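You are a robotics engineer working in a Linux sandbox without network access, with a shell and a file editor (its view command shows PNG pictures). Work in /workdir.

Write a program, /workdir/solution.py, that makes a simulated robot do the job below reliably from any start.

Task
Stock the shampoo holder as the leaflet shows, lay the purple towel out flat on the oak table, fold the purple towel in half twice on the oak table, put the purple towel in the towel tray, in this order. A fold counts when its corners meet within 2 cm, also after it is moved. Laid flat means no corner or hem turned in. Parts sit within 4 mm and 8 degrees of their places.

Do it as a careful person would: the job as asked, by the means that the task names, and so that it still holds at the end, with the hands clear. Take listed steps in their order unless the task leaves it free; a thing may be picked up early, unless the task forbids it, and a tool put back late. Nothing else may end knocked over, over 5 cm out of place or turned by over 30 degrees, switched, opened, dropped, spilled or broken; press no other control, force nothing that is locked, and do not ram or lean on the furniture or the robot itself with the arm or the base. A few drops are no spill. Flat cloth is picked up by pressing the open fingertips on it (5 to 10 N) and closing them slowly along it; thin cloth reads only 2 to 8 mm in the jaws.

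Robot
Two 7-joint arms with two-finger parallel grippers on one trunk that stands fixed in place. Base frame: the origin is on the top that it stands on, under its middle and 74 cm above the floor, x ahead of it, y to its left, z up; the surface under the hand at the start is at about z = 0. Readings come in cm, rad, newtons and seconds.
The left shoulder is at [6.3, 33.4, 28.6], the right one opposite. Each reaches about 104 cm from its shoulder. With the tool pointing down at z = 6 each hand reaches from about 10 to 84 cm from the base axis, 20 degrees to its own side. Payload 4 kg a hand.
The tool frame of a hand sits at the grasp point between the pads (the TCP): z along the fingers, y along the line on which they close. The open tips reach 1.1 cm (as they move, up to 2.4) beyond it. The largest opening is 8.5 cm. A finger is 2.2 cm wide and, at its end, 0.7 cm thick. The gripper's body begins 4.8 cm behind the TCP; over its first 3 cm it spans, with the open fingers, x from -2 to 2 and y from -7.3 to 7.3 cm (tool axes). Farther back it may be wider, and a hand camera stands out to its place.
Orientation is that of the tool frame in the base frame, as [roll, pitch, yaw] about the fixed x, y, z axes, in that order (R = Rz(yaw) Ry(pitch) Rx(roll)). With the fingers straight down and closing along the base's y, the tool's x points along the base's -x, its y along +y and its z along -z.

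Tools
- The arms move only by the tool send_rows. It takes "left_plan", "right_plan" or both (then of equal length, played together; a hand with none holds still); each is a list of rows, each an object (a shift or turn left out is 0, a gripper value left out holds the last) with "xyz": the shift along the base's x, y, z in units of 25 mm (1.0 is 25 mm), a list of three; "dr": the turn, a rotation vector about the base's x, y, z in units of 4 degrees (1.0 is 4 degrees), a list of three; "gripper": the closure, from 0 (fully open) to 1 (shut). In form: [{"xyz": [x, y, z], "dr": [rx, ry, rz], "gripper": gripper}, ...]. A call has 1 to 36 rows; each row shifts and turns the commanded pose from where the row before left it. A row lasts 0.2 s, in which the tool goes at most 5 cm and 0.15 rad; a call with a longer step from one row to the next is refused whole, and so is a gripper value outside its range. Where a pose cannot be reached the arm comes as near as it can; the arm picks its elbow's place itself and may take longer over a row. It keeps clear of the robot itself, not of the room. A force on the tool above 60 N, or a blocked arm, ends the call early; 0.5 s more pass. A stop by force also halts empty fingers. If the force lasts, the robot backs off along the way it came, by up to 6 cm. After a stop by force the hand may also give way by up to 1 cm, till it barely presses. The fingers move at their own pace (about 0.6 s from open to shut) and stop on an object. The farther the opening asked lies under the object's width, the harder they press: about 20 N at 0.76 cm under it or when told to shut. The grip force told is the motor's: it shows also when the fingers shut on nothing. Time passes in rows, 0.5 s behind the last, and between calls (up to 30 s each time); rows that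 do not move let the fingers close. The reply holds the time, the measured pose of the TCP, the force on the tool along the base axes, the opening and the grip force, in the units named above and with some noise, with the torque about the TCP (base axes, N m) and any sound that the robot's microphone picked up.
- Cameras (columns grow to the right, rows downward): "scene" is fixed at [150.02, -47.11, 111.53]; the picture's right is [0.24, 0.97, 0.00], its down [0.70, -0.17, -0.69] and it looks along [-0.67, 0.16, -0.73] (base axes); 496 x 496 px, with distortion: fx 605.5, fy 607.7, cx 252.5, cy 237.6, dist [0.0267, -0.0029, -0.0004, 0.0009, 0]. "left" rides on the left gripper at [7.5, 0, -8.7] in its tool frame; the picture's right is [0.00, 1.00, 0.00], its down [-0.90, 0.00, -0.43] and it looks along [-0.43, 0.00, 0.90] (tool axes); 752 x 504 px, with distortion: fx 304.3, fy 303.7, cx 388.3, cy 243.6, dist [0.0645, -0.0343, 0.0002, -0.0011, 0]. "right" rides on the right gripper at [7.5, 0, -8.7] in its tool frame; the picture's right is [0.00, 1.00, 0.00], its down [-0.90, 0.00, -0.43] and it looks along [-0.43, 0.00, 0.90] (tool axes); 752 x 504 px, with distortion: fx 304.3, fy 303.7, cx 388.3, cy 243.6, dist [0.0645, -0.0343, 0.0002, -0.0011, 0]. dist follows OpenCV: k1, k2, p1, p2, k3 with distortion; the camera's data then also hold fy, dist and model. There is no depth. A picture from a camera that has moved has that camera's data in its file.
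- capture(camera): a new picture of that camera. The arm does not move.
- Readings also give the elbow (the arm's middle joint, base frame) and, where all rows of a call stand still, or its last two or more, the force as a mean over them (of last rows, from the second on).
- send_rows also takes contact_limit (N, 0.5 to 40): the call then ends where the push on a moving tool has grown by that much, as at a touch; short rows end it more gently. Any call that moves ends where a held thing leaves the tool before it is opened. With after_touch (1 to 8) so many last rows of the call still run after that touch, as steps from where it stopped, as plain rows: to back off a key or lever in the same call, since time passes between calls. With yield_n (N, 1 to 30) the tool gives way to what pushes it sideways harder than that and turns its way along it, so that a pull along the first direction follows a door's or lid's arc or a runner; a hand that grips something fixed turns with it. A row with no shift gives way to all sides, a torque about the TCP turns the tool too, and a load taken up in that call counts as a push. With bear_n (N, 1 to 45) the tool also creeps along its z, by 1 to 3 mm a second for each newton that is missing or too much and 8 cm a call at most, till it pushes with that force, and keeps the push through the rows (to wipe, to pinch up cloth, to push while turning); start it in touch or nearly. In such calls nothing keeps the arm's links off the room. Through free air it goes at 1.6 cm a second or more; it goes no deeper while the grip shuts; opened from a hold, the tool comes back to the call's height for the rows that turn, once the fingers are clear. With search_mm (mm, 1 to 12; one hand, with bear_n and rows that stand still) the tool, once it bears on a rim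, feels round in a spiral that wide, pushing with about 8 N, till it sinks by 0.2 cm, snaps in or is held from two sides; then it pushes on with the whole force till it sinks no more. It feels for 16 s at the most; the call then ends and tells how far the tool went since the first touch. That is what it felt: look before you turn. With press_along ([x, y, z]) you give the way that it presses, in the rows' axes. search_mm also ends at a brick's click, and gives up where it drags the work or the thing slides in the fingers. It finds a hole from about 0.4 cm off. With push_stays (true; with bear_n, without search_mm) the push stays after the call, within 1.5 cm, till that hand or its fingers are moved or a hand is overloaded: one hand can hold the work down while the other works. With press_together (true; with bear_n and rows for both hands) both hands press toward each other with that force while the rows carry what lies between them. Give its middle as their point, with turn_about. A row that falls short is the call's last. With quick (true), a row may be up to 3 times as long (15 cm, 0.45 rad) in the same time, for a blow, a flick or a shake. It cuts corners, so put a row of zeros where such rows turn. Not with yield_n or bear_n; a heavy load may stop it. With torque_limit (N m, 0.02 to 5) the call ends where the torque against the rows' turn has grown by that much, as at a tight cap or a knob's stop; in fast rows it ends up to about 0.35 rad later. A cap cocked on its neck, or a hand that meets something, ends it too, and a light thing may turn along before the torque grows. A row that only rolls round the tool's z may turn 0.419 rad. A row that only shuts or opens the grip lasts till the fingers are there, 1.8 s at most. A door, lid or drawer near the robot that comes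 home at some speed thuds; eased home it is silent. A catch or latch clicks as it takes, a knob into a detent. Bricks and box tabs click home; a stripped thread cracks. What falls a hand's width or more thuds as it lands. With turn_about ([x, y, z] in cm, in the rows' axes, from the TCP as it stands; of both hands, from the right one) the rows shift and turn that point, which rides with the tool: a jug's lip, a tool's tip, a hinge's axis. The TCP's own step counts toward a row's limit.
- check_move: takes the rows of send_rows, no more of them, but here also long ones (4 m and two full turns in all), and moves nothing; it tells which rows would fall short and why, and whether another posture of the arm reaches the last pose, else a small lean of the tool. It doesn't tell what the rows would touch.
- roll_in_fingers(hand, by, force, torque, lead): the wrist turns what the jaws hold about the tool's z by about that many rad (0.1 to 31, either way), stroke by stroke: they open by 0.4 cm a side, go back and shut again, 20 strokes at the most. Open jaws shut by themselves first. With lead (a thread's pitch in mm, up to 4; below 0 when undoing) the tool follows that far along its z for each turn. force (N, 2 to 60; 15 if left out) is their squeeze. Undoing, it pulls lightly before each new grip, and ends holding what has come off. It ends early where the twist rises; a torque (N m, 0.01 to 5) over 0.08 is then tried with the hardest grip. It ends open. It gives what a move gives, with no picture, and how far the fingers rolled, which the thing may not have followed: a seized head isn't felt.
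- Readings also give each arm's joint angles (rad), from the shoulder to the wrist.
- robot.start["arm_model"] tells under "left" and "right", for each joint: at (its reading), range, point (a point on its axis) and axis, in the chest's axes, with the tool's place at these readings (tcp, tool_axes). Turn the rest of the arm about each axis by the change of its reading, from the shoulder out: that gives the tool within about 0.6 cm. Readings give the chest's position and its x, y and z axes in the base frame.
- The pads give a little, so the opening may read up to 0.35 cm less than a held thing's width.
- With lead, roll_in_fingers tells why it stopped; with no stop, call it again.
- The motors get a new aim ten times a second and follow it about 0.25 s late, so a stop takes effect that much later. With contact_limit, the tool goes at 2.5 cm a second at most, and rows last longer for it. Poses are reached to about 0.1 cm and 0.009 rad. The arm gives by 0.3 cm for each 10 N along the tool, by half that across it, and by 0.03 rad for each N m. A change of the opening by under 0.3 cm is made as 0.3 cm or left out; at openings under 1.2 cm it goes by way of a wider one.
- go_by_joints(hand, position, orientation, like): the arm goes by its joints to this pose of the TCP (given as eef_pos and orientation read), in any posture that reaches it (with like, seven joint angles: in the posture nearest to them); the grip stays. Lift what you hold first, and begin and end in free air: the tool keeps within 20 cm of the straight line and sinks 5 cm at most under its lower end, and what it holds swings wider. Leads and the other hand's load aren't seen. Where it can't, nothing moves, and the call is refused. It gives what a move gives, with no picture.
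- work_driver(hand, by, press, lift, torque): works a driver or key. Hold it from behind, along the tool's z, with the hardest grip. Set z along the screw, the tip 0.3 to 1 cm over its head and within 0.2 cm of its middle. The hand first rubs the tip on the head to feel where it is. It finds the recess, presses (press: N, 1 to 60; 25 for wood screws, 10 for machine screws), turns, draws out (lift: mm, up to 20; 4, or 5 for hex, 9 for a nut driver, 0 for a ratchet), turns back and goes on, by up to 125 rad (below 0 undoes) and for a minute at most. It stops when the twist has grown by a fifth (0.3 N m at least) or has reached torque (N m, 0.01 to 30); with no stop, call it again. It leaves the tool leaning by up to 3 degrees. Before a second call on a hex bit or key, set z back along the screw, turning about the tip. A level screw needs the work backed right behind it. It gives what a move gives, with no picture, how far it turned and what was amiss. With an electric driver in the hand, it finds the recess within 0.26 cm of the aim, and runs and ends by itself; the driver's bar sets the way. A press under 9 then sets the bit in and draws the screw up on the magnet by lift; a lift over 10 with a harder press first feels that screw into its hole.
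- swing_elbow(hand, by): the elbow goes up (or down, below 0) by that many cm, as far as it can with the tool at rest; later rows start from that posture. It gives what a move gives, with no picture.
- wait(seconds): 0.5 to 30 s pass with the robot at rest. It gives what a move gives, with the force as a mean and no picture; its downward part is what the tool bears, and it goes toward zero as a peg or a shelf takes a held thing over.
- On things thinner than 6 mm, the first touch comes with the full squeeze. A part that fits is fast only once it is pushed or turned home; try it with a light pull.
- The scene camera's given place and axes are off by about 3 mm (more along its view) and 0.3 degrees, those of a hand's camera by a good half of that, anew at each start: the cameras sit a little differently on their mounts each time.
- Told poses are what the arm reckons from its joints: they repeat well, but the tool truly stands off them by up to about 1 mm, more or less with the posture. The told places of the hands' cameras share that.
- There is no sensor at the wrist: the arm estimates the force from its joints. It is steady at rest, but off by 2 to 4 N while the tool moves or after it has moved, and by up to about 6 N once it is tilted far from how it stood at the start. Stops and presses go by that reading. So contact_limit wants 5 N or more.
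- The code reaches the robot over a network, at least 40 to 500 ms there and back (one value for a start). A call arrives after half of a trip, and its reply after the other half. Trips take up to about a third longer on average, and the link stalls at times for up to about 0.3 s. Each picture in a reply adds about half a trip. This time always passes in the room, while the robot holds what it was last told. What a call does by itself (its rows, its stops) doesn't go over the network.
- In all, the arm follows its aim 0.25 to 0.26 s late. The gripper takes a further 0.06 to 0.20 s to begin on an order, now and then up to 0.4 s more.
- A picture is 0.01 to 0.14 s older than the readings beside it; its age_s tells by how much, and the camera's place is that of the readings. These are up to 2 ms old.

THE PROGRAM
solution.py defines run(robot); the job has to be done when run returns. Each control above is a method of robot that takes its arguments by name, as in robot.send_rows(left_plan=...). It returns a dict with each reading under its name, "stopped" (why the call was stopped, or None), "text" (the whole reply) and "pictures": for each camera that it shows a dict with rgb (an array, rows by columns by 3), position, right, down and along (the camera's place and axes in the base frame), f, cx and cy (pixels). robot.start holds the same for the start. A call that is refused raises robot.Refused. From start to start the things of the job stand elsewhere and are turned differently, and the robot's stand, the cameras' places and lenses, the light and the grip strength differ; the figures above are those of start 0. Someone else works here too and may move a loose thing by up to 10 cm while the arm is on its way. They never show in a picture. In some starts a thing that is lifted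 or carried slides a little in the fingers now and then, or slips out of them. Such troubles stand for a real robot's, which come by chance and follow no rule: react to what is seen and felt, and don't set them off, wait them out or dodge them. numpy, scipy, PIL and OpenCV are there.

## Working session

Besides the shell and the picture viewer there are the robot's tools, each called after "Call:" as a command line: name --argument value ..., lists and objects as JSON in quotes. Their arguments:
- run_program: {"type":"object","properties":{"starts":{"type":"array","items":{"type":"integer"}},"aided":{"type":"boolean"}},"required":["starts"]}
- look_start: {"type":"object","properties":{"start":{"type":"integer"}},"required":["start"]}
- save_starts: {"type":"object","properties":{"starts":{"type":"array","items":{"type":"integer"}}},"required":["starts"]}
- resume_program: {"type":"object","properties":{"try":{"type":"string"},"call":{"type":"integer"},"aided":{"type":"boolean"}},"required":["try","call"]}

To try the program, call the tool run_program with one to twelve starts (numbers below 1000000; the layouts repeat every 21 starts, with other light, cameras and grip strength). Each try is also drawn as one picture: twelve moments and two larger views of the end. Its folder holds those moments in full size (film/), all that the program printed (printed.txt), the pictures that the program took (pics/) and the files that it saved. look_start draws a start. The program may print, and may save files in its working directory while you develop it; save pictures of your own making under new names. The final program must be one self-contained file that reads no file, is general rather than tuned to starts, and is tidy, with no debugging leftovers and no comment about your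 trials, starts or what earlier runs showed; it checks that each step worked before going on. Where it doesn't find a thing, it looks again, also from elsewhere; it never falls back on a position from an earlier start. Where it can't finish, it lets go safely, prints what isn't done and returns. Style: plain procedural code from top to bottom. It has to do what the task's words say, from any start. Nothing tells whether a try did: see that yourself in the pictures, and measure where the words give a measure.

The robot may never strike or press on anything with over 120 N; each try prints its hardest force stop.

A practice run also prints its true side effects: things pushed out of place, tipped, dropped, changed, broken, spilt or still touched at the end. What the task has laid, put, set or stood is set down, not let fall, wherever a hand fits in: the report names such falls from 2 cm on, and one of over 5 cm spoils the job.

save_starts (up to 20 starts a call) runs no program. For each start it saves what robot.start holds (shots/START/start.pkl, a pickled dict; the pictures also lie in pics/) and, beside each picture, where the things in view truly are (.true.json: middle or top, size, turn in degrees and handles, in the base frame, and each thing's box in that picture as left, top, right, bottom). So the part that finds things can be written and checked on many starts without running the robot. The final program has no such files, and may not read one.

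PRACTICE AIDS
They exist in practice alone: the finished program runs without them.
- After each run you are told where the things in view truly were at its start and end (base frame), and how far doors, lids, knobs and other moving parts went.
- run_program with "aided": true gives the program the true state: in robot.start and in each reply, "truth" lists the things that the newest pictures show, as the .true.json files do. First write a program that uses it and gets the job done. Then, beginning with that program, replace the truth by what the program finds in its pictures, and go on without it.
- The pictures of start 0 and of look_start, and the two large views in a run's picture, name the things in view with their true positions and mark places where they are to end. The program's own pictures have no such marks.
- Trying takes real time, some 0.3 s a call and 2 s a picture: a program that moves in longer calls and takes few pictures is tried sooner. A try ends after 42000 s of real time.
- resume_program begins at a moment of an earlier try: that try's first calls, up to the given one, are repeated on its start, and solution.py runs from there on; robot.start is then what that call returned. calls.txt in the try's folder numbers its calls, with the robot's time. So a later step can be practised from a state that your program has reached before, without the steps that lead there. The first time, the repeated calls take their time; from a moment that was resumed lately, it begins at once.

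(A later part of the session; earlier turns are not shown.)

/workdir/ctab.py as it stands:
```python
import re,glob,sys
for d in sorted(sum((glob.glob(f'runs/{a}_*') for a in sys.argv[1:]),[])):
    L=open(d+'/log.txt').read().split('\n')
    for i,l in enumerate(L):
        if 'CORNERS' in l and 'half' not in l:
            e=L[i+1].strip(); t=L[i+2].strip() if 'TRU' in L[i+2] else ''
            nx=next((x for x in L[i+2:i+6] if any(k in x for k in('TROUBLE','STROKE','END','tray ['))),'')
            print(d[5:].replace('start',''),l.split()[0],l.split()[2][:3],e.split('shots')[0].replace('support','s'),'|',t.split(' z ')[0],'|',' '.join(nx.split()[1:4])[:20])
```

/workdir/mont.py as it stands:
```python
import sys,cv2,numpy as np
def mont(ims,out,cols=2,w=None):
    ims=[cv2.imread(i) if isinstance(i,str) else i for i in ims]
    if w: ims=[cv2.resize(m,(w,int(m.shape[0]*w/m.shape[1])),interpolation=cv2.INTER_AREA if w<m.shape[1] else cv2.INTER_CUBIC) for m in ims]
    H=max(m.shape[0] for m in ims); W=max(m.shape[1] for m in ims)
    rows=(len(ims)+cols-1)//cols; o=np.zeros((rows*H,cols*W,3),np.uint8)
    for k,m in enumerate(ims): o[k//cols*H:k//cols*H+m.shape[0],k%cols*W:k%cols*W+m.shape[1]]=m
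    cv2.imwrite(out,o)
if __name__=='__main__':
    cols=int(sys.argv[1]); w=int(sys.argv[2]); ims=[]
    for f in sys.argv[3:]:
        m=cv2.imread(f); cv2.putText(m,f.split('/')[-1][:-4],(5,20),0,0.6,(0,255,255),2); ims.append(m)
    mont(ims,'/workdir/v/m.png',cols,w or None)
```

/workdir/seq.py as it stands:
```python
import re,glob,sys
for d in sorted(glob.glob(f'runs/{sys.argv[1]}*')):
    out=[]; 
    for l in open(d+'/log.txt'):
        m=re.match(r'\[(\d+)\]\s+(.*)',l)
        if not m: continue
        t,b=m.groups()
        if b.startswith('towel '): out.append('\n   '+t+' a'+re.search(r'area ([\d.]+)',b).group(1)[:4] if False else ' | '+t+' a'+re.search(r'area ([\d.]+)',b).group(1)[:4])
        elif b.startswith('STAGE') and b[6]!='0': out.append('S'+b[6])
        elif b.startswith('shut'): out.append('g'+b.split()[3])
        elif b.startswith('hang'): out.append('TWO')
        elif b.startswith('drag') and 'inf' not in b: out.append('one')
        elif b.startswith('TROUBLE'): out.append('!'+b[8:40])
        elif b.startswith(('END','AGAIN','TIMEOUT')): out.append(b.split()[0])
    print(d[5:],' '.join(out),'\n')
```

```bash
cd /workdir && cat strokes.py | head -60; python3 strokes.py 055 056 057 058 2>&1 | head -120
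```

```text
import re,sys,glob,numpy as np
T=lambda l:np.array(eval(re.search(r'T (\[\[.*?\]\])',l)[1])); f=lambda x:' '.join(f'{a:5.1f}' for a in np.ravel(x))
for d in sorted(sum((glob.glob(f'runs/{a}_*') for a in sys.argv[1:]),[])):
    L=open(d+'/log.txt').read().split('\n')
    for i,l in enumerate(L):
        if 'STROKE' not in l or ' T [[' not in l: continue
        nx=next((x for x in L[i+1:i+12] if 'stroked' in x or 'TROUBLE' in x),'')
        if 'stroked' not in nx: print(d[5:],l[:60],nx[:60]); continue
        m=re.match(r'\[(\d+)\] STROKE (\[.*?\]) (\S+) (\w+) (\[.*?\]) (\S+) (\[\[.*?\]\])',l); W=np.array(eval(m[7])); A,B=T(l),T(nx)
        if np.ptp(A[:,:2],axis=0).max()>10: continue
        o=np.argsort(A[:,2]); A,B=A[o],B[o]; P=(A[:,:2]-A[0,:2])@W.T; D=(B-A)[:,:2]@W.T
        g=lambda X:np.linalg.norm(X[:,None,:2]-X[None,:,:2],axis=-1).max()
        print(d[5:],m[1],'tray ' if A[0,2]>0.6 else 'table','z',m[3],'shift',f(eval(m[2])),'| u',f(P[:,0]),'du',f(D[:,0]),'| v',f(P[:,1]),'dv',f(D[:,1]),f'| {g(A):.2f} -> {g(B):.2f}',m[5])
056_start158 745 tray  z 2.1 shift   1.2  -0.5 | u   0.0   0.5   0.1  -1.6 du   0.0   0.0   0.0   0.9 | v   0.0  -0.4  -0.2  -0.1 dv   0.0   0.0   0.0  -0.3 | 2.11 -> 1.20 [-0.2, 0.0]
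056_start158 801 tray  z 2.6 shift  -0.3  -1.5 | u   0.0   0.5   0.1  -0.7 du   0.0   0.0   0.0  -0.1 | v   0.0  -0.4  -0.2  -0.5 dv   0.0   0.0   0.0  -0.4 | 1.20 -> 1.39 [0.0, 0.0]
056_start158 810 tray  z 2.1 shift  -0.0   1.5 | u   0.0   0.5   0.1  -0.8 du   0.0   0.0   0.0   0.1 | v   0.0  -0.4  -0.2  -0.9 dv   0.0   0.0   0.6   1.3 | 1.39 -> 1.53 [0.0, 0.0]
056_start158 818 tray  z 2.35 shift   1.1  -1.0 | u   0.0   0.5   0.1  -0.8 du   0.0   0.0   0.0   0.4 | v   0.0  -0.4   0.4   0.4 dv   0.0   0.0   0.0  -0.4 | 1.53 -> 0.98 [-0.2, 0.0]
056_start182 [1118] STROKE [0.0, -1.4] 0.7 left [0.0, 0.0] 4.3 [[-0.736,  [1118] TROUBLE the right hand has no free way
056_start182 [1155] STROKE [0.0, -1.4] 0.7 left [0.0, 0.0] 4.5 [[-0.734,  [1155] TROUBLE the right hand has no free way
057_start147 1144 table z 1.65 shift   1.3  -1.5 | u   0.0   0.1   0.1  -1.1 du   1.3   1.3   1.4   1.4 | v   0.0   0.6   1.2   0.8 dv  -1.5  -1.5  -1.6  -1.5 | 1.32 -> 1.30 [0.0, 0.0]
057_start147 1319 tray  z 2.1 shift   2.0  -0.5 | u   0.0   0.3   0.2  -1.3 du   0.0   1.0   1.1   1.7 | v   0.0  -0.3   0.4  -0.1 dv   0.0  -0.4  -0.4  -0.5 | 1.66 -> 1.43 [0.0, 0.0]
057_start149 623 tray  z 2.1 shift   1.5   0.6 | u   0.0  -0.1  -0.5  -1.6 du   0.0   0.2   0.7   1.1 | v   0.0   0.0  -0.2  -0.4 dv   0.0  -0.0   0.3   0.6 | 1.65 -> 0.71 [-0.2, 0.0]
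057_start152 568 tray  z 2.1 shift   0.2  -1.0 | u   0.0  -0.4  -0.6  -1.0 du   0.0   0.0   0.0  -0.0 | v   0.0  -0.6  -0.3   0.7 dv   0.0   0.0   0.0  -0.6 | 1.43 -> 1.00 [0.0, 0.0]
057_start152 650 tray  z 2.1 shift   0.6   1.4 | u   0.0  -0.4  -0.6  -1.0 du   0.0   0.1   0.2  -0.9 | v   0.0  -0.6  -0.3   0.0 dv   0.0   0.1   0.6   1.6 | 1.00 -> 2.69 [0.0, 0.0]
057_start152 665 tray  z 1.7 shift   0.5   1.4 | u   0.0  -0.3  -0.4  -1.7 du   0.0   0.0   0.0   0.9 | v   0.0  -0.5   0.3   1.7 dv   0.0   0.2   0.6   1.1 | 2.62 -> 3.12 [0.0, 0.0]
057_start152 672 tray  z 2.1 shift  -0.8  -1.3 | u   0.0  -0.8  -0.3  -0.4 du   0.1  -0.5  -0.2  -0.6 | v   0.0   2.8  -0.3   1.0 dv   0.1  -0.9  -0.4  -0.9 | 3.12 -> 2.69 [0.0, 0.0]
057_start152 678 tray  z 1.9 shift   0.3  -1.5 | u   0.0  -0.5  -1.4  -1.1 du   0.0   0.1   0.3   0.2 | v   0.0  -0.8   1.8  -0.0 dv   0.0  -0.7  -1.1  -1.0 | 2.69 -> 2.25 [0.0, 0.0]
057_start153 1254 tray  z 2.1 shift   1.0   1.1 | u   0.0   0.9   0.6  -0.1 du   0.0   0.1   0.1   0.8 | v   0.0  -0.3  -0.2  -1.4 dv   0.0   0.1   0.1   0.9 | 1.50 -> 0.98 [0.0, 0.0]
057_start153 1320 tray  z 1.9 shift  -1.0  -1.1 | u   0.0   1.0   0.7   0.6 du   0.0   0.0   0.0  -1.1 | v   0.0  -0.2  -0.1  -0.6 dv   0.0   0.0   0.0  -0.9 | 0.98 -> 1.89 [0.0, 0.0]
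057_start153 1330 tray  z 2.1 shift   0.4  -1.5 | u   0.0   1.0   0.7  -0.4 du   0.0   0.2   0.2   0.3 | v   0.0  -0.2  -0.1  -1.5 dv   0.0  -0.9  -0.9  -1.1 | 1.89 -> 2.57 [0.0, 0.0]
057_start153 1338 tray  z 1.7 shift   0.1   1.5 | u   0.0   1.1   0.9  -0.2 du   0.0   0.2   0.2   0.2 | v   0.0  -1.1  -1.0  -2.6 dv   0.0   0.5   0.6   1.1 | 2.57 -> 1.57 [0.0, 0.0]
057_start153 1345 tray  z 2.1 shift  -1.3  -0.7 | u   0.0   1.3   1.1   0.1 du   0.0  -0.2  -0.3  -1.1 | v   0.0  -0.6  -0.3  -1.5 dv   0.0  -0.0  -0.4  -0.6 | 1.57 -> 2.64 [0.0, 0.0]
057_start162 699 tray  z 2.1 shift   1.8  -0.3 | u   0.0   0.9   0.4  -1.4 du   0.0   0.0   0.0   1.3 | v   0.0  -0.4  -0.2  -0.3 dv   0.0   0.0   0.0  -0.2 | 2.30 -> 1.00 [-0.2, 0.0]
057_start162 755 tray  z 2.1 shift  -1.4  -0.4 | u   0.0   0.9   0.4  -0.1 du   0.0   0.0   0.0  -1.5 | v   0.0  -0.4  -0.2  -0.5 dv   0.0   0.0   0.0   0.1 | 1.00 -> 2.50 [-0.2, 0.0]
057_start162 766 tray  z 1.7 shift  -0.9  -1.2 | u   0.0   0.9   0.4  -1.6 du   0.0  -0.3  -0.5  -0.6 | v   0.0  -0.4  -0.2  -0.4 dv   0.0  -0.4  -0.5  -0.6 | 2.50 -> 2.81 [-0.2, 0.0]
057_start162 775 tray  z 1.9 shift   1.1   1.1 | u   0.0   0.6  -0.1  -2.2 du   0.0   0.4   0.6   1.2 | v   0.0  -0.8  -0.7  -1.0 dv   0.0  -0.0   0.2   0.5 | 2.81 -> 2.02 [-0.2, 0.0]
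057_start162 783 tray  z 2.1 shift   0.0  -1.5 | u   0.0   1.0   0.5  -1.0 du   0.0   0.0   0.0   0.1 | v   0.0  -0.8  -0.5  -0.5 dv   0.0   0.0   0.0  -0.9 | 2.02 -> 1.99 [-0.2, 0.0]
057_start162 1067 table z 1.65 shift   1.0  -1.0 | u   0.0   0.5  -0.0  -1.2 du   1.0   1.0   1.0   1.0 | v   0.0  -0.8  -0.1   0.5 dv  -1.0  -1.1  -1.0  -1.0 | 2.14 -> 2.20 [0.0, 0.0]
057_start162 1106 table z 1.65 shift   1.1  -1.1 | u   0.0   0.5   0.0  -1.2 du   1.1   1.1   1.1   1.2 | v   0.0  -0.9  -0.1   0.5 dv  -1.2  -1.1  -1.2  -1.2 | 2.20 -> 2.06 [0.0, 0.0]
057_start162 1144 table z 1.65 shift   0.9  -0.9 | u   0.0   0.5   0.0  -1.1 du   0.9   0.9   0.9   0.9 | v   0.0  -0.8  -0.1   0.5 dv  -0.9  -1.0  -0.9  -0.9 | 2.06 -> 2.13 [0.0, 0.0]
057_start164 696 table z 1.65 shift   1.1  -1.4 | u   0.0   0.6   0.3  -1.1 du   1.1   1.1   1.1   1.2 | v   0.0   0.4   1.1   1.2 dv  -1.5  -1.5  -1.5  -1.5 | 1.84 -> 1.79 [0.0, 0.0]
057_start164 746 table z 1.65 shift   1.5  -1.5 | u   0.0   0.5   0.3  -1.1 du   1.5   1.5   1.5   1.5 | v   0.0   0.4   1.1   1.2 dv  -1.6  -1.6  -1.6  -1.5 | 1.79 -> 1.88 [0.0, 0.0]
057_start164 797 table z 1.65 shift   1.4  -1.4 | u   0.0   0.5   0.2  -1.2 du   1.4   1.4   1.5   1.6 | v   0.0   0.4   1.1   1.2 dv  -1.4  -1.4  -1.5  -1.4 | 1.88 -> 1.75 [0.0, 0.0]
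057_start164 953 tray  z 2.1 shift   1.0  -0.5 | u   0.0   1.7   1.1  -0.5 du   0.0   0.2   0.5   1.0 | v   0.0  -0.3   0.6   0.9 dv   0.0  -0.2  -0.3  -0.5 | 2.53 -> 1.97 [0.0, 0.0]
057_start164 1032 tray  z 2.1 shift  -1.4   0.6 | u   0.0   1.9   1.7   0.5 du   0.0  -0.2  -1.0  -1.5 | v   0.0  -0.5   0.3   0.4 dv   0.0   0.0   0.4   0.7 | 1.97 -> 3.14 [0.0, 0.0]
057_start164 1046 tray  z 1.9 shift   0.0   1.5 | u   0.0   1.7   0.7  -1.1 du   0.0   0.1  -0.0  -0.1 | v   0.0  -0.4   0.7   1.1 dv   0.0   0.1   0.4   1.3 | 3.14 -> 4.02 [0.0, 0.0]
057_start164 1053 tray  z 2.1 shift   1.0  -1.1 | u   0.0   1.8  -1.1   0.6 du   0.0   0.0   0.9   0.3 | v   0.0  -0.4   2.4   1.1 dv   0.0  -0.1  -1.0  -0.3 | 4.02 -> 2.82 [0.0, 0.0]
057_start164 1059 tray  z 1.7 shift   1.5   0.2 | u   0.0   1.8   0.9  -0.2 du   0.0   0.2   0.8   1.0 | v   0.0  -0.5   0.8   1.5 dv   0.0  -0.0   0.1  -0.0 | 2.82 -> 2.34 [0.0, 0.0]
057_start175 1238 table z 1.65 shift   2.5  -1.4 | u   0.0   0.9   0.7  -0.8 du   2.3   2.4   2.4   2.5 | v   0.0   0.5   1.0   0.9 dv  -1.4  -1.3  -1.4  -1.3 | 1.80 -> 1.66 [0.0, 0.0]
058_start166 1286 tray  z 2.1 shift   2.5  -2.5 | u   0.0   0.5  -2.7   0.5 du   0.0   1.1   2.2   1.4 | v   0.0   0.0   2.1  -0.2 dv   0.0  -1.2  -2.2  -1.2 | 3.92 -> 2.69 [-0.4, 0.0]
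058_start172 629 tray  z 2.1 shift   0.8   0.0 | u   0.0  -0.3  -0.1  -1.8 du   0.0   0.0   0.0   0.6 | v   0.0  -0.6  -0.3   0.1 dv   0.0   0.0   0.0   0.0 | 1.84 -> 1.28 [0.0, 0.0]
058_start172 1182 tray  z 2.1 shift   1.3  -0.3 | u   0.0   0.7   0.5  -1.9 du   0.0   0.1   0.2   0.4 | v   0.0  -0.3  -0.3   0.1 dv   0.0   0.0  -0.0  -0.1 | 2.64 -> 2.33 [0.0, 0.0]
058_start172 1240 tray  z 2.1 shift   1.2  -0.1 | u   0.0   0.9   0.8  -1.4 du   0.0   0.5   0.5   0.6 | v   0.0  -0.3  -0.3  -0.0 dv   0.0  -0.0  -0.0   0.1 | 2.33 -> 2.28 [0.0, 0.0]
058_start172 1297 tray  z 2.1 shift   0.9   0.0 | u   0.0   1.4   1.3  -0.9 du   0.0   0.4   0.5   0.9 | v   0.0  -0.3  -0.4   0.0 dv   0.0  -0.2  -0.2  -0.2 | 2.28 -> 1.84 [0.0, 0.0]
058_start176 1236 tray  z 2.1 shift   0.5  -0.6 | u   0.0   0.2  -0.0  -1.5 du   0.0   0.0   0.1   0.4 | v   0.0  -1.7  -1.3  -0.4 dv   0.0   0.0  -0.0  -0.5 | 2.14 -> 1.71 [0.0, 0.0]
058_start180 1330 tray  z 2.1 shift   0.7  -0.1 | u   0.0   0.9   0.1  -0.9 du   0.0   0.0  -0.1   0.6 | v   0.0  -0.7   0.1  -0.3 dv   0.0   0.0   0.0  -0.1 | 1.84 -> 1.24 [0.0, 0.0]
058_start184 1217 tray  z 2.1 shift   0.7   0.7 | u   0.0   0.2  -0.3  -1.4 du   0.1   0.1   0.1   0.2 | v   0.0  -0.8  -0.7  -1.2 dv   0.1   0.0   0.0   0.4 | 1.82 -> 1.55 [0.0, 0.0]
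058_start188 730 tray  z 2.1 shift   0.6   0.4 | u   0.0   0.5   0.6  -1.1 du   0.0   0.0   0.1   0.5 | v   0.0  -0.5  -1.1  -1.3 dv   0.0   0.0   0.1   0.4 | 1.75 -> 1.30 [0.0, 0.0]
```

```bash
cd /workdir && python3 ctab.py 058 | head -90; cat t_lean.py | head -50
```

```text
058_149 [746] tab EST 1.03 u   0.8   0.8   1.3   0.4 v   0.8   0.8   0.7   0.3 s 33  | TRU 1.08 u   0.8   1.1   1.4   0.4 v   0.8   0.3   0.6   0.2 | tray [67.95, 55.53,
058_149 [842] tra EST 0.91 u   0.9   1.6   1.5   0.9 v   0.8   0.2   0.2   0.1 s 23  | TRU 1.44 u   0.8   1.6   1.5   0.8 v   0.9  -0.3   0.3  -0.0 | 
058_153 [1037] tab EST 2.94 u  -0.5   0.3   1.0  -0.2 v   0.7   0.4   0.6  -2.0 s 19  | TRU 3.00 u  -0.4   0.3   0.9  -0.1 v   0.9   0.4   0.7  -2.1 | TROUBLE the corners
058_153 [1334] tab EST 1.44 u  -0.2   0.5   1.1  -0.4 v   0.8   0.3   0.5   0.2 s 40  | TRU 1.32 u  -0.3   0.4   0.9  -0.4 v   0.9   0.4   0.5   0.3 | tray [68.02, 40.61,
058_153 [1417] tra EST 1.52 u  -0.1   0.7   1.2  -0.3 v   0.7   0.0   0.1   0.2 s 2  | TRU 2.92 u  -1.8  -0.2   1.0  -0.4 v   0.7   0.3   0.0   0.2 | TROUBLE the corners
058_166 [520] tab EST 1.33 u   0.8   1.2   1.4   0.6 v   0.6   0.6   0.3  -0.6 s 33  | TRU 1.68 u  -0.1   1.3   1.5   0.6 v   0.5   0.4  -0.0  -0.9 | tray [72.84, 50.48,
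058_166 [620] tra EST 1.52 u   1.2   1.2  -0.2   0.1 v   0.9   0.6   0.2   0.3 s 14  | TRU 1.43 u   0.4   1.1   1.0  -0.1 v   1.4   1.1   0.8   0.3 | TROUBLE the corners
058_166 [915] tab EST 2.99 u   0.7   1.2   1.0   1.0 v  -0.0   0.6   0.7  -2.3 s 7  | TRU 3.18 u  -0.0   1.5   1.0   0.7 v  -1.0   0.3   0.4  -2.7 | TROUBLE the corners
058_166 [1184] tab EST 1.74 u   0.5   0.8   1.3  -0.4 v   0.6   0.3   0.1   0.3 s 54  | TRU 1.70 u   0.6   1.0   1.4  -0.3 v   0.4   0.1  -0.1  -0.0 | tray [73.01, 50.76,
058_166 [1286] tra EST 3.67 u   0.4   1.0   1.1  -1.8 v  -1.4  -1.4  -1.5   0.8 s 21  | TRU 3.92 u   0.5   1.0  -2.2   1.0 v  -1.2  -1.2   0.9  -1.4 | STROKE [2.5, -2.5]
058_166 [1327] tra EST 2.41 u  -0.5   1.2   1.3  -0.8 v   1.1  -0.0  -0.2   0.8 s 33  | TRU 2.69 u  -0.7   1.0   1.2  -1.2 v   1.1  -0.1  -0.4   0.9 | TROUBLE the corners
058_172 [512] tab EST 1.42 u  -0.1   0.2   0.8  -0.6 v   0.7   0.1   0.4   0.4 s 53  | TRU 1.56 u  -0.1   0.2   1.0  -0.6 v   0.7   0.2   0.5   0.5 | tray [16.84, 16.19,
058_172 [629] tra EST 1.75 u   1.2   0.8   0.9  -0.5 v   0.3  -0.2   0.0   0.4 s 45  | TRU 1.84 u   1.3   1.0   1.1  -0.6 v   0.4  -0.1   0.1   0.5 | STROKE [0.8, 0.0]
058_172 [681] tra EST 1.27 u   1.3   0.9   1.1   0.0 v   0.2   0.2  -0.0   0.4 s 37  | TRU 1.28 u   1.3   1.0   1.1  -0.0 v   0.4  -0.2   0.1   0.5 | 
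058_172 [1073] tab EST 1.50 u   0.7   1.4   1.3  -0.1 v   0.2   0.5   0.5   0.3 s 30  | TRU 1.58 u   0.8   1.5   1.3  -0.1 v   0.2   0.4   0.3   0.2 | tray [16.15, 16.72,
058_172 [1182] tra EST 2.19 u   0.5   1.3   1.0  -0.9 v   0.3   0.1   0.1   0.4 s 29  | TRU 2.64 u   0.6   1.4   1.2  -1.2 v   0.3  -0.0   0.0   0.4 | STROKE [1.3, -0.3]
058_172 [1240] tra EST 2.10 u   0.3   1.3   1.0  -0.8 v   0.4   0.3   0.2   0.5 s 32  | TRU 2.33 u   0.4   1.3   1.1  -1.0 v   0.5   0.2   0.1   0.4 | STROKE [1.2, -0.1]
058_172 [1297] tra EST 2.10 u  -0.2   1.3   1.0  -0.8 v   0.5   0.3   0.2   0.5 s 38  | TRU 2.28 u  -0.1   1.3   1.1  -1.0 v   0.5   0.2   0.2   0.6 | STROKE [0.9, 0.0]
058_172 [1354] tra EST 1.74 u  -0.5   1.2   1.2  -0.1 v   0.7   0.2   0.2   0.6 s 37  | TRU 1.84 u  -0.5   1.3   1.2  -0.5 v   0.7   0.2   0.1   0.5 | END T [[27.1,
058_176 [688] tab EST 1.70 u  -0.5   0.6   1.2  -0.2 v   0.5   0.1   0.2   0.5 s 47  | TRU 1.55 u  -0.6   0.5   1.0  -0.3 v   0.7   0.2   0.4   0.7 | tray [67.79, 40.82,
058_176 [784] tra EST 1.99 u   0.5   1.0   1.2  -0.7 v  -0.9  -0.9  -0.3   0.2 s 2  | TRU 2.69 u  -0.5   1.2   1.3  -0.7 v  -0.7  -1.8  -0.3   0.0 | TROUBLE the corners
058_176 [1140] tab EST 1.75 u   0.3   1.2   0.9  -0.1 v   0.4  -0.8  -0.2   0.4 s 34  | TRU 1.77 u   0.2   1.1   0.8  -0.2 v   0.6  -0.6   0.1   0.6 | tray [67.88, 40.33,
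058_176 [1236] tra EST 2.00 u   1.0   1.2   1.1  -0.3 v   0.4  -1.0  -0.6   0.3 s 20  | TRU 2.14 u   1.2   1.4   1.2  -0.3 v   0.5  -1.2  -0.8   0.1 | STROKE [0.5, -0.6]
058_176 [1276] tra EST 2.27 u   0.8   1.2   1.1  -0.2 v   0.8  -1.5  -0.5   0.1 s 18  | TRU 1.71 u   1.0   1.3   1.2  -0.0 v   0.9  -0.8  -0.4  -0.0 | TROUBLE the corners
058_178 [618] tab EST 1.58 u   0.1   1.4   1.0   0.2 v   0.2   0.4   0.7  -0.7 s 12  | TRU 1.56 u   0.2   1.4   0.9   0.2 v  -0.2   0.2   0.6  -0.8 | TROUBLE the corners
058_178 [1124] tab EST 1.41 u   0.1   1.3   1.3  -0.0 v   0.9   0.2   0.1  -0.1 s 48  | TRU 1.43 u   0.1   1.2   1.3  -0.1 v   0.8   0.0   0.0  -0.2 | tray [67.99, 35.45,
058_178 [1233] tra EST 1.79 u   0.9   1.4   1.2  -0.3 v   0.3   0.7   0.4   0.2 s 13  | TRU 1.90 u   1.2   1.4   1.1  -0.5 v   0.6  -0.2   0.1  -0.0 | TROUBLE the corners
058_179 [607] tab EST 1.73 u  -0.5   0.5   1.2   0.6 v   0.8   0.0   0.7  -0.1 s 8  | TRU 1.60 u  -0.6   0.3   1.0   0.4 v   0.9   0.4   0.9  -0.1 | TROUBLE the corners
058_179 [1005] tab EST 1.47 u   0.8   1.2   1.2  -0.1 v   0.9  -0.5  -0.5  -0.0 s 47  | TRU 1.55 u   0.7   1.2   1.2  -0.1 v   1.0  -0.3  -0.5   0.2 | tray [67.95, 45.32,
058_179 [1078] tab EST 1.53 u   0.9   1.4   1.4   0.1 v   0.9  -0.4  -0.5   0.0 s 40  | TRU 1.55 u   0.9   1.4   1.4   0.1 v   1.1  -0.2  -0.4   0.2 | tray [68.23, 45.55,
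058_179 [1207] tra EST 3.11 u   0.6   1.2   0.9  -0.9 v  -0.5  -2.1  -2.2   0.3 s 21  | TRU 3.26 u   0.7   1.3  -1.0   1.0 v  -0.5  -2.1   0.3  -2.1 | TROUBLE the corners
058_180 [540] tab EST 2.80 u   0.0   1.6   0.9   0.9 v   0.7  -0.5   0.6  -2.0 s 34  | TRU 2.97 u  -0.2   1.5   0.6   0.8 v   0.9  -0.4   0.6  -1.9 | TROUBLE the corners
058_180 [866] tab EST 2.08 u   0.0   1.0   1.1  -0.1 v  -0.4   0.4   0.2  -1.3 s 18  | TRU 2.06 u  -0.0   0.9   1.1  -0.1 v   0.3   0.7   0.5  -1.1 | TROUBLE the corners
058_180 [1227] tab EST 1.29 u   0.1   1.0   1.2   0.0 v   0.6   0.7   0.6   0.1 s 44  | TRU 1.30 u   0.0   0.8   1.0  -0.1 v   0.9   0.7   0.8   0.2 | tray [67.95, 35.68,
058_180 [1330] tra EST 1.82 u   0.3   1.3   0.5  -0.4 v   0.3  -0.5   0.4   0.0 s 55  | TRU 1.84 u   0.4   1.3   0.5  -0.5 v   0.4  -0.3   0.5   0.1 | STROKE [0.7, -0.1]
058_180 [1378] tra EST 1.21 u   0.5   1.3   0.5   0.2 v   0.2  -0.4   0.6   0.1 s 60  | TRU 1.24 u   0.6   1.5   0.6   0.3 v   0.5  -0.2   0.6   0.1 | 
058_181 [413] tab EST 1.27 u   0.2   1.1   1.3   0.3 v   0.2  -0.6   0.0   0.5 s 24  | TRU 1.22 u   0.0   1.0   0.9   0.2 v  -0.2  -1.0  -0.3  -0.1 | tray [68.31, 45.79,
058_181 [505] tra EST 1.87 u   0.6   1.3   1.0   0.4 v   0.9  -0.8  -0.2  -0.0 s 25  | TRU 1.80 u   0.5   1.2   0.6   0.1 v   1.3  -0.4   0.0   0.2 | TROUBLE the corners
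058_181 [934] tab EST 1.92 u  -0.1   1.1   1.4   0.2 v   0.7   0.8   0.7  -0.8 s 40  | TRU 1.84 u  -0.4   0.8   1.2   0.0 v   0.4   0.3   0.1  -1.3 | TROUBLE the corners
058_181 [1242] tab EST 1.87 u   0.3   0.6   1.2  -0.5 v   0.4   0.3  -0.5   0.3 s 44  | TRU 1.88 u   0.1   0.4   1.2  -0.5 v  -0.1   0.1  -0.8  -0.1 | TROUBLE the corners
058_182 [815] tab EST 3.18 u  -1.9   1.2  -0.7  -0.4 v   0.1  -0.7  -0.8  -0.2 s 3  | TRU 3.13 u   0.7  -1.9  -2.0  -0.7 v  -0.9   0.1   0.5  -0.2 | TROUBLE the corners
058_182 [1287] tab EST 0.96 u   0.6   0.9   1.3   1.2 v   0.5  -0.3  -0.2   0.2 s 9  | TRU 2.14 u   0.5   1.0   0.9  -0.4 v   0.6  -0.0  -1.5  -1.1 | TROUBLE the corners
058_184 [532] tab EST 1.55 u  -0.4  -0.3   1.1   0.1 v   0.4   0.5   0.4   0.3 s 19  | TRU 1.49 u  -0.4   0.4   1.1   0.0 v   0.4  -0.2   0.3   0.1 | 
058_184 [647] tra EST 2.15 u  -1.0   1.1   0.4   0.9 v   0.3   0.1   0.5   0.4 s 5  | TRU 2.11 u  -0.9   0.4   1.2   0.8 v   0.3  -0.8  -0.1   0.1 | TROUBLE the corners
058_184 [1106] tab EST 1.43 u   0.3   1.5   1.1   0.3 v   0.8   0.3   0.4  -0.4 s 57  | TRU 1.43 u   0.3   1.6   1.1   0.3 v   0.7   0.1   0.2  -0.6 | 
058_184 [1217] tra EST 1.95 u   1.3   1.3   0.8  -0.2 v   1.0   0.3   0.3  -0.2 s 48  | TRU 1.82 u   1.2   1.3   0.8  -0.2 v   0.8  -0.0   0.0  -0.5 | STROKE [0.7, 0.7]
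058_184 [1275] tra EST 1.46 u   1.4   1.3   1.0   0.1 v   1.0   0.3   0.4   0.2 s 25  | TRU 1.55 u   1.3   1.5   1.0   0.1 v   0.8  -0.0   0.0  -0.1 | 
058_188 [610] tab EST 1.16 u   0.7   1.1   1.3   0.2 v   0.7   1.0   0.7   0.5 s 26  | TRU 1.12 u   0.4   1.2   1.2   0.2 v   0.8   1.0   0.7   0.4 | tray [16.04, 16.56,
058_188 [730] tra EST 1.62 u   0.7   1.2   1.3  -0.3 v   0.9   0.3  -0.2  -0.4 s 35  | TRU 1.75 u   0.8   1.3   1.4  -0.3 v   0.9   0.3  -0.3  -0.5 | STROKE [0.6, 0.4]
058_188 [794] tra EST 1.28 u   0.7   1.2   1.4   0.2 v   0.9   0.3  -0.2   0.1 s 39  | TRU 1.30 u   0.8   1.3   1.5   0.2 v   0.9   0.4  -0.2  -0.0 | 
058_188 [1121] tab EST 1.47 u   1.5   0.1   1.0   0.1 v   0.3   0.6   0.2   0.6 s 27  | TRU 2.01 u   1.5   1.6   0.9   0.1 v   0.4  -0.7   0.3   0.6 | tray [15.97, 16.55,
058_188 [1246] tra EST 2.97 u   0.9   1.3   0.1  -1.0 v   0.4  -1.5  -0.7   0.4 s 26  | TRU 3.00 u   1.1   1.3   0.1  -1.1 v   0.3  -1.6  -0.7   0.3 | TROUBLE the corners
from dev import *
import dev,re
dev.log=lambda *a:None
T=lambda l:np.array(eval(re.search(r'T (\[\[.*?\]\])',l)[1])); f=lambda x:' '.join(f'{a:5.1f}' for a in np.ravel(x))
for d in sorted(sum((glob.glob(f'runs/{a}_*') for a in sys.argv[1:]),[])):
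    L=open(d+'/log.txt').read().split('\n'); n=None; row={}
    for i,l in enumerate(L):
        m=re.search(r'shot (\d+)',l)
        if m: n=int(m[1])
        if '] towel [' in l: tl=l; tn=n
        if 'plan F1' in l:
            v=shot(d[5:],tn); C=T(tl)[:,:2]; c=C.mean(0); C=C[np.argsort(bearing(C-c))]; C=np.roll(C,int(length(C[1]-C[0])<length(C[2]-C[1])),0)
            cost,g,r,ways=plan_first_fold(C)
            if g is None: row={}; continue
            hs=sorted(g,key=lambda h:-g[h][0]@ways[0])
            row=dict(f1=' '.join(h[0]+f(ways@r[h][0][1][:2,2])+f(ways@r[h][4][1][:2,2])+f(ways@r[h][-1][1][:2,2]) for h in hs),ways=ways)
        if 'plan F2' in l and row:
            v=shot(d[5:],tn); ways=row['ways']; C=T(tl)[:,:2]; P=C@ways.T; a=np.array([P[:,0].min(),P[:,1].max()])@ways; b=P.max(0)@ways
            cost,g,r=plan_second_fold(a,b,ways[1])
            if g: h=list(g)[0]; row['f2']=h[0]+f(ways@r[h][0][1][:2,2])+f(ways@r[h][5][1][:2,2])+f(ways@r[h][-1][1][:2,2])
        if 'CORNERS table' in l and 'f2' in row:
            x=np.array([float(a) for a in re.findall(r'-?\d+\.\d+',L[i+2])[1:9]]).reshape(2,4).T
            print(d[5:].replace('start',''),f(bearing(row['ways'])),row['f1'],'|',row['f2'],'| d',f(np.diff(x,axis=0))); row={}
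```

```bash
cd /workdir && cat dev.py; python3 seq.py 058 | cut -c1-330 | head -40; grep -n "plan F\|spread\|pinch" runs/058_start182/log.txt | head -40
```

```text
import pickle,glob,sys,time
import os
_src=''.join(open('/workdir/src/'+f).read() for f in sorted(os.listdir('/workdir/src')) if f[0] in 'abcde' and f.endswith('.py'))
exec(_src)
from mont import mont
def log(*a): print(*a)
def r1(v,n=1): return np.round(np.array(v,float),n).tolist()
TN={'shampoo bottle':'small shampoo bottle','rinse bottle':'small rinse bottle','tonic bottle':'scalp tonic bottle','mask tub':'small mask tub','scalp brush':'scalp brush'}
def shot(run,n):
    d=pickle.load(open(glob.glob(f'/workdir/runs/{run}*/shot{n:03d}.pkl')[0],'rb'))
    d['rgb']=cv2.imdecode(d['png'],1); state.clear(); state.update(d['state']); state['reading']=d['reading']
    world.clear(); world.update(d['world']); blocks.clear(); blocks.update(d['blocks']); frames.clear(); frames.update(d.get('frames',{})); stocked.clear(); stocked.update(d.get('stocked',()))
    v=digest(d['name'],d); v['raw']=d['rgb']; v['T']=d['truth']; return v
def show(v,pts=(),crop=None,scale=1,col=(0,0,255)):
    im=cv2.resize(v['raw'][...,::-1],None,fx=scale,fy=scale,interpolation=cv2.INTER_CUBIC)
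    for p in project(v,np.array(pts)) if len(pts) else []: cv2.circle(im,tuple(np.round((p+0.5)*scale-0.5).astype(int).tolist()),1,col,-1)
    if crop is not None:
        c=project(v,np.array(crop[0],float))*scale; h=crop[1]*scale
        im=cv2.getRectSubPix(im,(2*h,2*h),(float(c[0]),float(c[1])))
    return im
def tt(): return None
058_start149  | 251 a0.29 one g0.61  | 292 a0.48 g0.46 g0.42 TWO  | 344 a0.41 g0.72 g0.61 TWO  | 394 a0.44 g0.68 g0.61 TWO  | 447 a0.44 one g0.42  | 478 a0.38 one g0.46  | 509 a0.60 g0.46 g0.42 TWO  | 560 a0.76 g0.3 g0.61 TWO  | 612 a0.92 g0.57 g0.27 TWO  | 665 a0.98 S1 g0.57 g0.27  | 710 a0.49 S2 g0.72  | 732 a0.24 S3 g1.52  | 

058_start153  | 257 a0.29 one g0.51  | 292 a0.53 g0.72 g0.57 TWO  | 351 a0.40 g0.6 g0.48 TWO  | 410 a0.39 one g0.36  | 445 a0.45 g0.27 g0.81 TWO  | 502 a0.92 g0.27 g1.11 TWO  | 555 a0.93 g0.33 g1.17 TWO  | 610 a0.93 g0.6 g1.17 TWO  | 666 a0.92 g0.33 g1.11 TWO  | 723 a0.92 g0.27 g1.2 TWO  | 779 a0.92 g0.27 g1.17 TWO  | 838 a0.92 

058_start166  | 235 a0.30 one g0.41  | 269 a0.50 g0.32 g0.35 TWO  | 342 a0.99 g0.35 g0.43 TWO  | 385 a0.95 g0.65 g0.32 TWO  | 434 a1.00 S1 g0.43 g0.43  | 481 a0.50 S2 g0.81  | 509 a0.25 S3 g1.76  | 573 a0.21 S4 g1.16  | 600 a0.25 S4 !the corners do not meet  | 643 a0.27 one g0.73  | 676 a0.33 one g0.43  | 721 a0.42 g0.49 g0.41 T

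058_start172  | 240 a0.30 one g0.44  | 302 a0.54 g0.47 g0.39 TWO  | 356 a0.81 g0.44 g0.44 TWO  | 404 a1.01 S1 g0.44 g0.29  | 446 a0.50 S2 g0.99  | 491 a0.25 S3 g1.87  | 578 a0.22 S4 g0.96  | 608 a0.25 S4  | 658 a0.25 S4 END AGAIN  | 710 a0.27 one g0.83  | 742 a0.28 one g0.88  | 774 a0.26 one g0.88  | 806 a0.31 one g0.44  | 841 a

058_start176 !the right hand did not arrive [[  | 400 a0.31 one g0.65  | 450 a0.54 g0.43 g0.53 TWO  | 507 a0.78 g0.29 g0.65 TWO  | 557 a0.96 g0.43 g0.31 TWO  | 610 a1.00 S1 g0.43 g0.55  | 653 a0.49 S2 g0.79  | 676 a0.25 S3 g1.75  | 741 a0.24 S4 g1.01  | 768 a0.27 S4 !the corners do not meet  | 805 a0.29 one g0.72  | 839 a0.3 one

058_start178  | 339 a0.30 one g0.64  | 391 a0.56 g0.48 g0.64 TWO  | 455 a0.74 g0.72 g0.4 TWO  | 516 a1.00 S1 g0.4 g0.44  | 574 a0.50 S2 g0.75  | 602 a0.25 S3 !the corners do not meet  | 638 a0.27 one g0.68  | 673 a0.27 one g0.6  | 707 a0.39 one g0.29  | 745 a0.52 g0.44 g0.75 TWO  | 810 a0.61 g0.48 g0.29 TWO  | 868 a0.46 g0.72 g0

058_start179  | 340 a0.32 one g0.38  | 388 a0.63 g0.45 g0.45 TWO  | 445 a0.81 g0.48 g0.45 TWO  | 493 a1.01 S1 g0.38 g0.26  | 540 a0.50 S2 g0.8  | 588 a0.25 S3 !the corners do not meet  | 631 a0.26 one g0.77  | 687 a0.26 one g0.48  | 741 a0.38 one g1.09  | 794 a0.47 g0.67 g0.7 TWO  | 848 a0.67 g0.45 g0.38 TWO  | 898 a1.02 S1 g0.2

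058_start180  | 273 a0.29 one g0.48  | 321 a0.49 g0.85 g0.51 TWO  | 380 a0.75 g0.48 g0.44 TWO  | 439 a1.01 S1 g0.51 g0.44  | 496 a0.51 S2 g0.82  | 525 a0.25 S3 !the corners do not meet  | 561 a0.27 one g0.75  | 597 a0.40 g0.68 g0.61 TWO  | 655 a0.6 g1.22 g0.41 TWO  | 711 a0.79 g0.31 g0.44 TWO  | 769 a1.01 S1 g0.44 g0.48  | 824 a

058_start181  | 242 a0.31 one g0.43  | 274 a0.56 g0.7 g0.35 TWO  | 331 a1.02 S1 g0.31 g0.35  | 379 a0.51 S2 g0.7  | 403 a0.26 S3 g2.18  | 464 a0.24 S4 g1.17  | 490 a0.25 S4 !the corners do not meet  | 527 a0.27 one g1.36  | 560 a0.26 one g0.82  | 596 a0.29 one g1.36  | 626 a0.34 one g0.43  | 657 a0.45 g0.59 g0.51 TWO  | 709 a0.3

058_start182  | 275 a0.31 one g0.45  | 330 a0.45 g0.49 g0.49 TWO  | 393 a0.52 g0.56 g0.35 TWO  | 458 a0.62 g0.32 g0.32 TWO  | 513 a0.72 one g0.84  | 574 a0.62 g0.59 g0.53 TWO  | 622 a0.74 g0.49 g0.49 TWO  | 674 a1.00 S1 g0.49 g0.63  | 732 a0.50 S2 g0.88  | 784 a0.27 S3 !the corners do not meet  | 840 a0.28 one g0.94  | 887 a0.27

058_start184  | 243 a0.29 one g0.44  | 294 a0.51 g0.57 g0.32 TWO  | 341 a0.85 g0.4 g0.48 TWO  | 394 a1.01 S1 g0.44 g0.27  | 448 a0.50 S2 g0.71  | 501 a0.25 S3 g1.99  | 596 a0.23 S4 g1.01  | 626 a0.26 S4 !the corners do not meet  | 672 a0.28 one g0.97  | 708 a0.25 one g0.48  | 762 a0.40 g0.67 g0.57 TWO  | 812 a0.36 one g0.36  | 8

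058_start188 !the right hand did not arrive [[ !the scalp brush is no longer whe  | 355 a0.30 one g0.65  | 392 a0.48 g0.68 g0.49 TWO  | 448 a0.80 g0.42 g0.61 TWO  | 502 a1.01 S1 g0.65 g0.72  | 559 a0.50 S2 g1.29  | 587 a0.25 S3 g1.6  | 678 a0.23 S4 g0.95  | 704 a0.25 S4  | 770 a0.25 S4 END AGAIN  | 830 a0.27 one g0.95  | 865 a0.

132:[269] spread [2.72, 32.08, -8.23, 0.77]
142:[293] pinch left [22.0, -25.6] [-0.37, 0.93] tilt -0.0 shift -0.15 1.0
156:[348] pinch right [16.1, -24.6] [-0.09, 1.0] tilt -0.6 shift -0.2 1.0
159:[360] pinch left [47.6, -3.6] [-0.58, 0.81] tilt -0.0 shift 0.1 1.0
174:[413] pinch right [25.9, -28.2] [0.98, -0.18] tilt -0.4 shift -0.85 1.0
177:[425] pinch left [34.7, 3.0] [0.96, -0.26] tilt -0.0 shift -0.05 1.0
191:[465] pinch right [49.1, -11.3] [-0.96, 0.27] tilt -0.0 shift 0.05 1.0
194:[476] pinch left [40.0, 15.9] [-0.16, -0.99] tilt -0.0 shift 0.4 1.0
210:[528] pinch left [42.1, 18.7] [0.39, -0.92] tilt -0.0 shift 0.2 1.0
221:[579] pinch right [30.8, -26.2] [-0.8, 0.6] tilt -0.2 shift 0.0 1.0
225:[593] pinch left [49.0, 10.3] [-0.99, 0.17] tilt -0.0 shift 0.3 1.0
237:[626] pinch right [15.7, -27.5] [-0.45, 0.89] tilt -0.6 shift 0.0 1.0
240:[639] pinch left [49.6, -6.3] [-0.52, 0.85] tilt -0.0 shift -0.15 1.0
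252:[674] plan F1 11.1
255:[685] pinch right [9.5, -13.0] [0.7, -0.71] tilt -0.4 shift 0.0 1.0
258:[700] pinch left [38.0, 15.3] [0.7, -0.71] tilt -0.0 shift -0.55 1.0
270:[732] plan F2 10.1
273:[751] pinch left [22.3, -29.0] [0.71, 0.71] tilt 0.39 shift -0.35 0.82
308:[852] pinch left [34.0, -8.8] [0.66, 0.75] tilt -0.0 shift 0.05 1.0
319:[899] pinch left [15.4, -24.2] [0.46, 0.89] tilt -0.0 shift 0.6 1.0
330:[949] pinch left [15.4, -24.9] [0.36, 0.93] tilt -0.0 shift 0.45 1.0
341:[997] pinch left [34.3, -11.0] [-0.49, -0.87] tilt -0.0 shift 0.1 1.0
353:[1038] pinch right [16.0, -25.7] [1.0, -0.06] tilt -0.6 shift -0.2 1.0
356:[1050] pinch left [36.9, 10.1] [0.76, -0.65] tilt -0.0 shift -0.15 1.0
368:[1085] pinch right [29.7, -25.4] [-0.86, 0.5] tilt -0.2 shift -0.05 1.0
371:[1097] pinch left [49.8, 8.5] [-0.85, 0.53] tilt -0.0 shift 0.1 1.0
385:[1158] plan F1 12.4
387:[1166] pinch right [25.7, -31.9] [-0.67, 0.74] tilt -0.4 shift -0.15 1.0
390:[1178] pinch left [55.4, -4.9] [-0.67, 0.74] tilt -0.0 shift -0.35 1.0
403:[1216] plan F2 11.4
405:[1226] pinch left [10.3, -17.3] [0.75, 0.66] tilt -0.59 shift -0.35 1.0
439:[1332] pinch left [48.1, 6.2] [-0.78, -0.63] tilt -0.0 shift 0.4 1.0
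449:[1373] pinch right [17.3, -13.1] [0.8, -0.6] tilt -0.2 shift -0.1 1.0
452:[1384] pinch left [39.3, 13.3] [0.71, -0.7] tilt -0.0 shift -0.3 1.0
465:[1421] pinch right [30.3, -28.6] [-0.9, 0.44] tilt -0.4 shift -0.05 1.0
468:[1434] pinch left [45.0, 3.8] [-0.69, 0.72] tilt -0.0 shift -0.05 1.0
```

```bash
cd /workdir && grep -n "tips\|pairs\|spread\|towel \[" runs/058_start153/log.txt | cut -c1-300 | sed -n 1,45p
```

```text
128:[242] spread [0.16, 30.3, 35.76, 1.57]
131:[257] towel [64.51, 6.66, 0.03] [29.67, 17.1] area 0.299 1 T [[69.6, 7.5, 0.3], [74.8, 0.0, 3.2], [72.4, -1.0, 4.5], [49.1, 8.1, 0.7]] open 0.29 top 5.9 gaps 01:9.1 32:25.0 03:20.5 12:2.6 02:8.9 13:26.9
134:[257] tips [(0.54, [79.7, 1.9]), (0.2, [77.0, 10.1]), (0.7, [71.6, 15.7]), (0.85, [53.8, 15.2]), (0.88, [49.3, 7.8]), (0.29, [64.0, -1.6]), (0.34, [73.3, -1.4])]
135:[257] pairs [] inf
143:[292] towel [30.88, 35.2, 1.66] [48.55, 17.19] area 0.534 2 T [[28.5, 44.1, 0.3], [22.6, 58.6, 1.1], [30.8, 28.5, 0.3], [30.1, 10.3, 0.3]] open 0.53 top 3.2 gaps 01:15.7 32:18.2 03:33.8 12:31.2 02:15.8 13:48.9
146:[292] tips [(0.82, [30.1, 10.4]), (0.27, [39.8, 22.4]), (0.26, [39.3, 38.2]), (0.55, [35.8, 48.2]), (0.82, [22.4, 59.0]), (0.27, [23.9, 17.3])]
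147:[292] pairs [(0.58, [30.1, 10.4], [35.8, 48.2]), (0.44, [22.4, 59.0], [23.9, 17.3]), (0.36, [39.8, 22.4], [22.4, 59.0]), (0.26, [35.8, 48.2], [23.9, 17.3])] -12.3
159:[351] towel [25.56, 37.68, 1.62] [45.65, 16.85] area 0.408 1 T [[23.9, 53.9, 1.9], [32.4, 59.0, 1.5], [34.4, 34.3, 0.4], [19.6, 14.2, 0.9]] open 0.4 top 3.8 gaps 01:9.9 32:25.0 03:39.9 12:24.8 02:22.2 13:46.6
162:[351] tips [(0.32, [19.8, 14.9]), (0.88, [34.5, 34.5]), (0.32, [32.1, 59.0]), (0.65, [17.1, 57.4]), (0.11, [17.0, 45.6])]
163:[351] pairs [(0.17, [19.8, 14.9], [17.1, 57.4]), (0.14, [19.8, 14.9], [17.0, 45.6])] -2.2
174:[410] towel [24.23, 37.43, 1.56] [46.22, 16.88] area 0.391 1 T [[23.6, 54.6, 1.5], [32.0, 59.2, 1.1], [32.9, 32.0, 0.4], [17.1, 14.1, 0.6]] open 0.39 top 3.7 gaps 01:9.6 32:23.9 03:41.0 12:27.2 02:24.4 13:47.5
177:[410] tips [(0.24, [17.8, 15.1]), (0.92, [32.9, 32.2]), (0.32, [31.6, 59.2]), (0.76, [15.6, 56.8]), (0.12, [17.0, 44.4]), (0.21, [15.9, 16.8])]
178:[410] pairs [] inf
188:[445] towel [31.62, 36.1, 1.3] [44.56, 18.47] area 0.456 2 T [[27.9, 18.4, 0.3], [19.1, 25.7, 0.3], [31.2, 59.3, 0.9], [30.2, 40.9, 0.3]] open 0.46 top 3.3 gaps 01:11.4 32:18.4 03:22.6 12:35.7 02:41.0 13:18.8
191:[445] tips [(0.74, [29.7, 12.9]), (0.4, [36.4, 18.0]), (0.25, [38.8, 46.8]), (0.82, [31.0, 59.6]), (0.83, [18.1, 22.7])]
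192:[445] pairs [(0.96, [31.0, 59.6], [18.1, 22.7]), (0.48, [36.4, 18.0], [31.0, 59.6]), (0.43, [29.7, 12.9], [38.8, 46.8]), (0.25, [38.8, 46.8], [18.1, 22.7])] -21.7
205:[502] towel [31.43, 35.03, 1.57] [41.64, 26.82] area 0.928 2 T [[40.9, 17.0, 0.3], [17.9, 19.3, 0.3], [18.2, 55.6, 1.0], [45.0, 55.2, 0.3]] open 0.91 top 3.6
208:[502] tips [(0.61, [43.4, 14.8]), (0.96, [44.9, 55.3]), (0.94, [18.1, 55.8]), (0.76, [18.0, 15.9])]
209:[502] pairs [(1.07, [18.1, 55.8], [18.0, 15.9]), (0.91, [43.4, 14.8], [44.9, 55.3])] -24.8
222:[555] towel [30.59, 34.28, 1.59] [42.81, 26.8] area 0.931 2 T [[40.8, 14.6, 0.3], [17.8, 18.9, 0.3], [16.7, 55.0, 0.9], [43.4, 55.6, 0.3]] open 0.9 top 3.4
225:[555] tips [(0.63, [42.3, 13.1]), (0.85, [43.3, 55.8]), (0.85, [16.6, 55.4]), (0.86, [18.0, 15.4])]
226:[555] pairs [(0.98, [16.6, 55.4], [18.0, 15.4]), (0.84, [42.3, 13.1], [43.3, 55.8])] -22.2
240:[610] towel [30.94, 34.74, 1.6] [42.52, 26.63] area 0.93 2 T [[40.3, 16.1, 0.3], [18.0, 18.9, 0.3], [17.2, 55.1, 1.1], [43.5, 55.7, 0.3]] open 0.91 top 3.4
243:[610] tips [(0.39, [41.9, 13.8]), (0.91, [43.3, 55.8]), (0.86, [17.0, 55.7]), (0.89, [18.1, 15.6])]
244:[610] pairs [(1.06, [17.0, 55.7], [18.1, 15.6]), (0.57, [41.9, 13.8], [43.3, 55.8])] -24.5
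257:[666] towel [30.76, 34.66, 1.59] [42.37, 26.69] area 0.923 2 T [[40.9, 15.6, 0.3], [18.0, 18.8, 0.3], [17.0, 55.1, 1.1], [43.4, 55.7, 0.3]] open 0.9 top 3.5
260:[666] tips [(0.56, [42.0, 13.2]), (0.9, [43.2, 55.8]), (0.88, [16.9, 55.5]), (0.86, [18.1, 15.4])]
261:[666] pairs [(1.09, [16.9, 55.5], [18.1, 15.4]), (0.65, [42.0, 13.2], [43.2, 55.8])] -25.1
275:[723] towel [30.73, 34.73, 1.59] [42.16, 26.73] area 0.922 2 T [[41.0, 15.8, 0.3], [17.7, 18.9, 0.3], [17.1, 55.0, 1.2], [43.3, 55.8, 0.3]] open 0.89 top 3.5
278:[723] tips [(0.52, [42.3, 13.4]), (0.91, [43.1, 55.8]), (0.81, [16.8, 55.5]), (0.81, [17.8, 15.4])]
279:[723] pairs [(1.25, [16.8, 55.5], [17.8, 15.4]), (0.48, [42.3, 13.4], [43.1, 55.8])] -29.1
293:[779] towel [30.72, 34.97, 1.59] [42.05, 26.83] area 0.922 2 T [[41.9, 16.0, 0.3], [17.8, 19.2, 0.3], [16.9, 55.2, 1.1], [43.2, 56.0, 0.3]] open 0.91 top 3.4
296:[779] tips [(0.64, [42.6, 13.8]), (0.9, [43.1, 56.2]), (0.92, [16.8, 55.7]), (0.82, [17.8, 15.7])]
297:[779] pairs [(1.03, [16.8, 55.7], [17.8, 15.7]), (0.58, [42.6, 13.8], [43.1, 56.2])] -23.6
312:[838] towel [30.74, 34.78, 1.59] [42.59, 26.65] area 0.927 2 T [[40.6, 15.4, 0.3], [17.8, 18.9, 0.3], [17.0, 55.2, 1.0], [43.3, 55.8, 0.3]] open 0.91 top 3.5
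315:[838] tips [(0.54, [42.0, 13.3]), (0.91, [43.2, 55.9]), (0.88, [16.8, 55.7]), (0.71, [17.7, 15.4])]
316:[838] pairs [(0.63, [42.0, 13.3], [43.2, 55.9]), (0.39, [16.8, 55.7], [17.7, 15.4])] -14.2
330:[893] towel [29.58, 35.46, 1.58] [43.67, 27.06] area 1.0 2 T [[16.6, 14.5, 1.8], [41.2, 13.5, 0.3], [42.6, 57.0, 0.3], [16.3, 56.8, 1.4]] open 0.99 top 1.8
334:[893] tips [(0.88, [41.3, 13.6]), (0.88, [42.5, 57.1]), (0.87, [15.8, 57.2]), (0.5, [16.4, 13.9])]
335:[893] pairs [(1.14, [41.3, 13.6], [42.5, 57.1]), (0.71, [15.8, 57.2], [16.4, 13.9])] -26.9
348:[947] towel [29.96, 35.73, 1.57] [43.83, 27.08] area 1.017 2 T [[42.7, 13.9, 0.3], [16.4, 14.0, 1.1], [16.8, 57.1, 1.5], [42.9, 57.5, 0.3]] open 1.0 top 1.5
367:[998] towel [37.12, 35.8, 1.6] [44.26, 14.26] area 0.51 2 T [[41.8, 13.6, 0.3], [45.0, 15.0, 0.9], [42.9, 57.4, 0.6], [43.5, 56.6, 0.3]] open 0.53 top 1.9 gaps 01:3.5 32:1.0 03:43.0 12:42.5 02:43.8 13:41.6
379:[1024] towel [36.84, 46.29, 1.65] [22.8, 14.33] area 0.261 1 T [[40.4, 56.6, 2.1], [43.1, 57.8, 1.1], [42.8, 57.2, 0.8], [43.4, 56.5, 0.3]] open 0.28 top 3.5 gaps 01:3.0 32:0.9 03:3.0 12:0.7 02:2.5 13:1.3
398:[1055] towel [36.26, 46.65, 1.59] [23.14, 14.7] area 0.274 1 T [[40.4, 56.6, 2.1], [43.1, 57.8, 1.1], [42.8, 57.2, 0.8], [43.4, 56.5, 0.3]] open 0.28 top 3.5 gaps 01:3.0 32:0.9 03:3.0 12:0.7 02:2.5 13:1.3
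401:[1055] tips [(0.85, [43.5, 35.2]), (0.82, [43.2, 58.3]), (0.58, [28.4, 56.7]), (0.79, [30.4, 35.4])]
```

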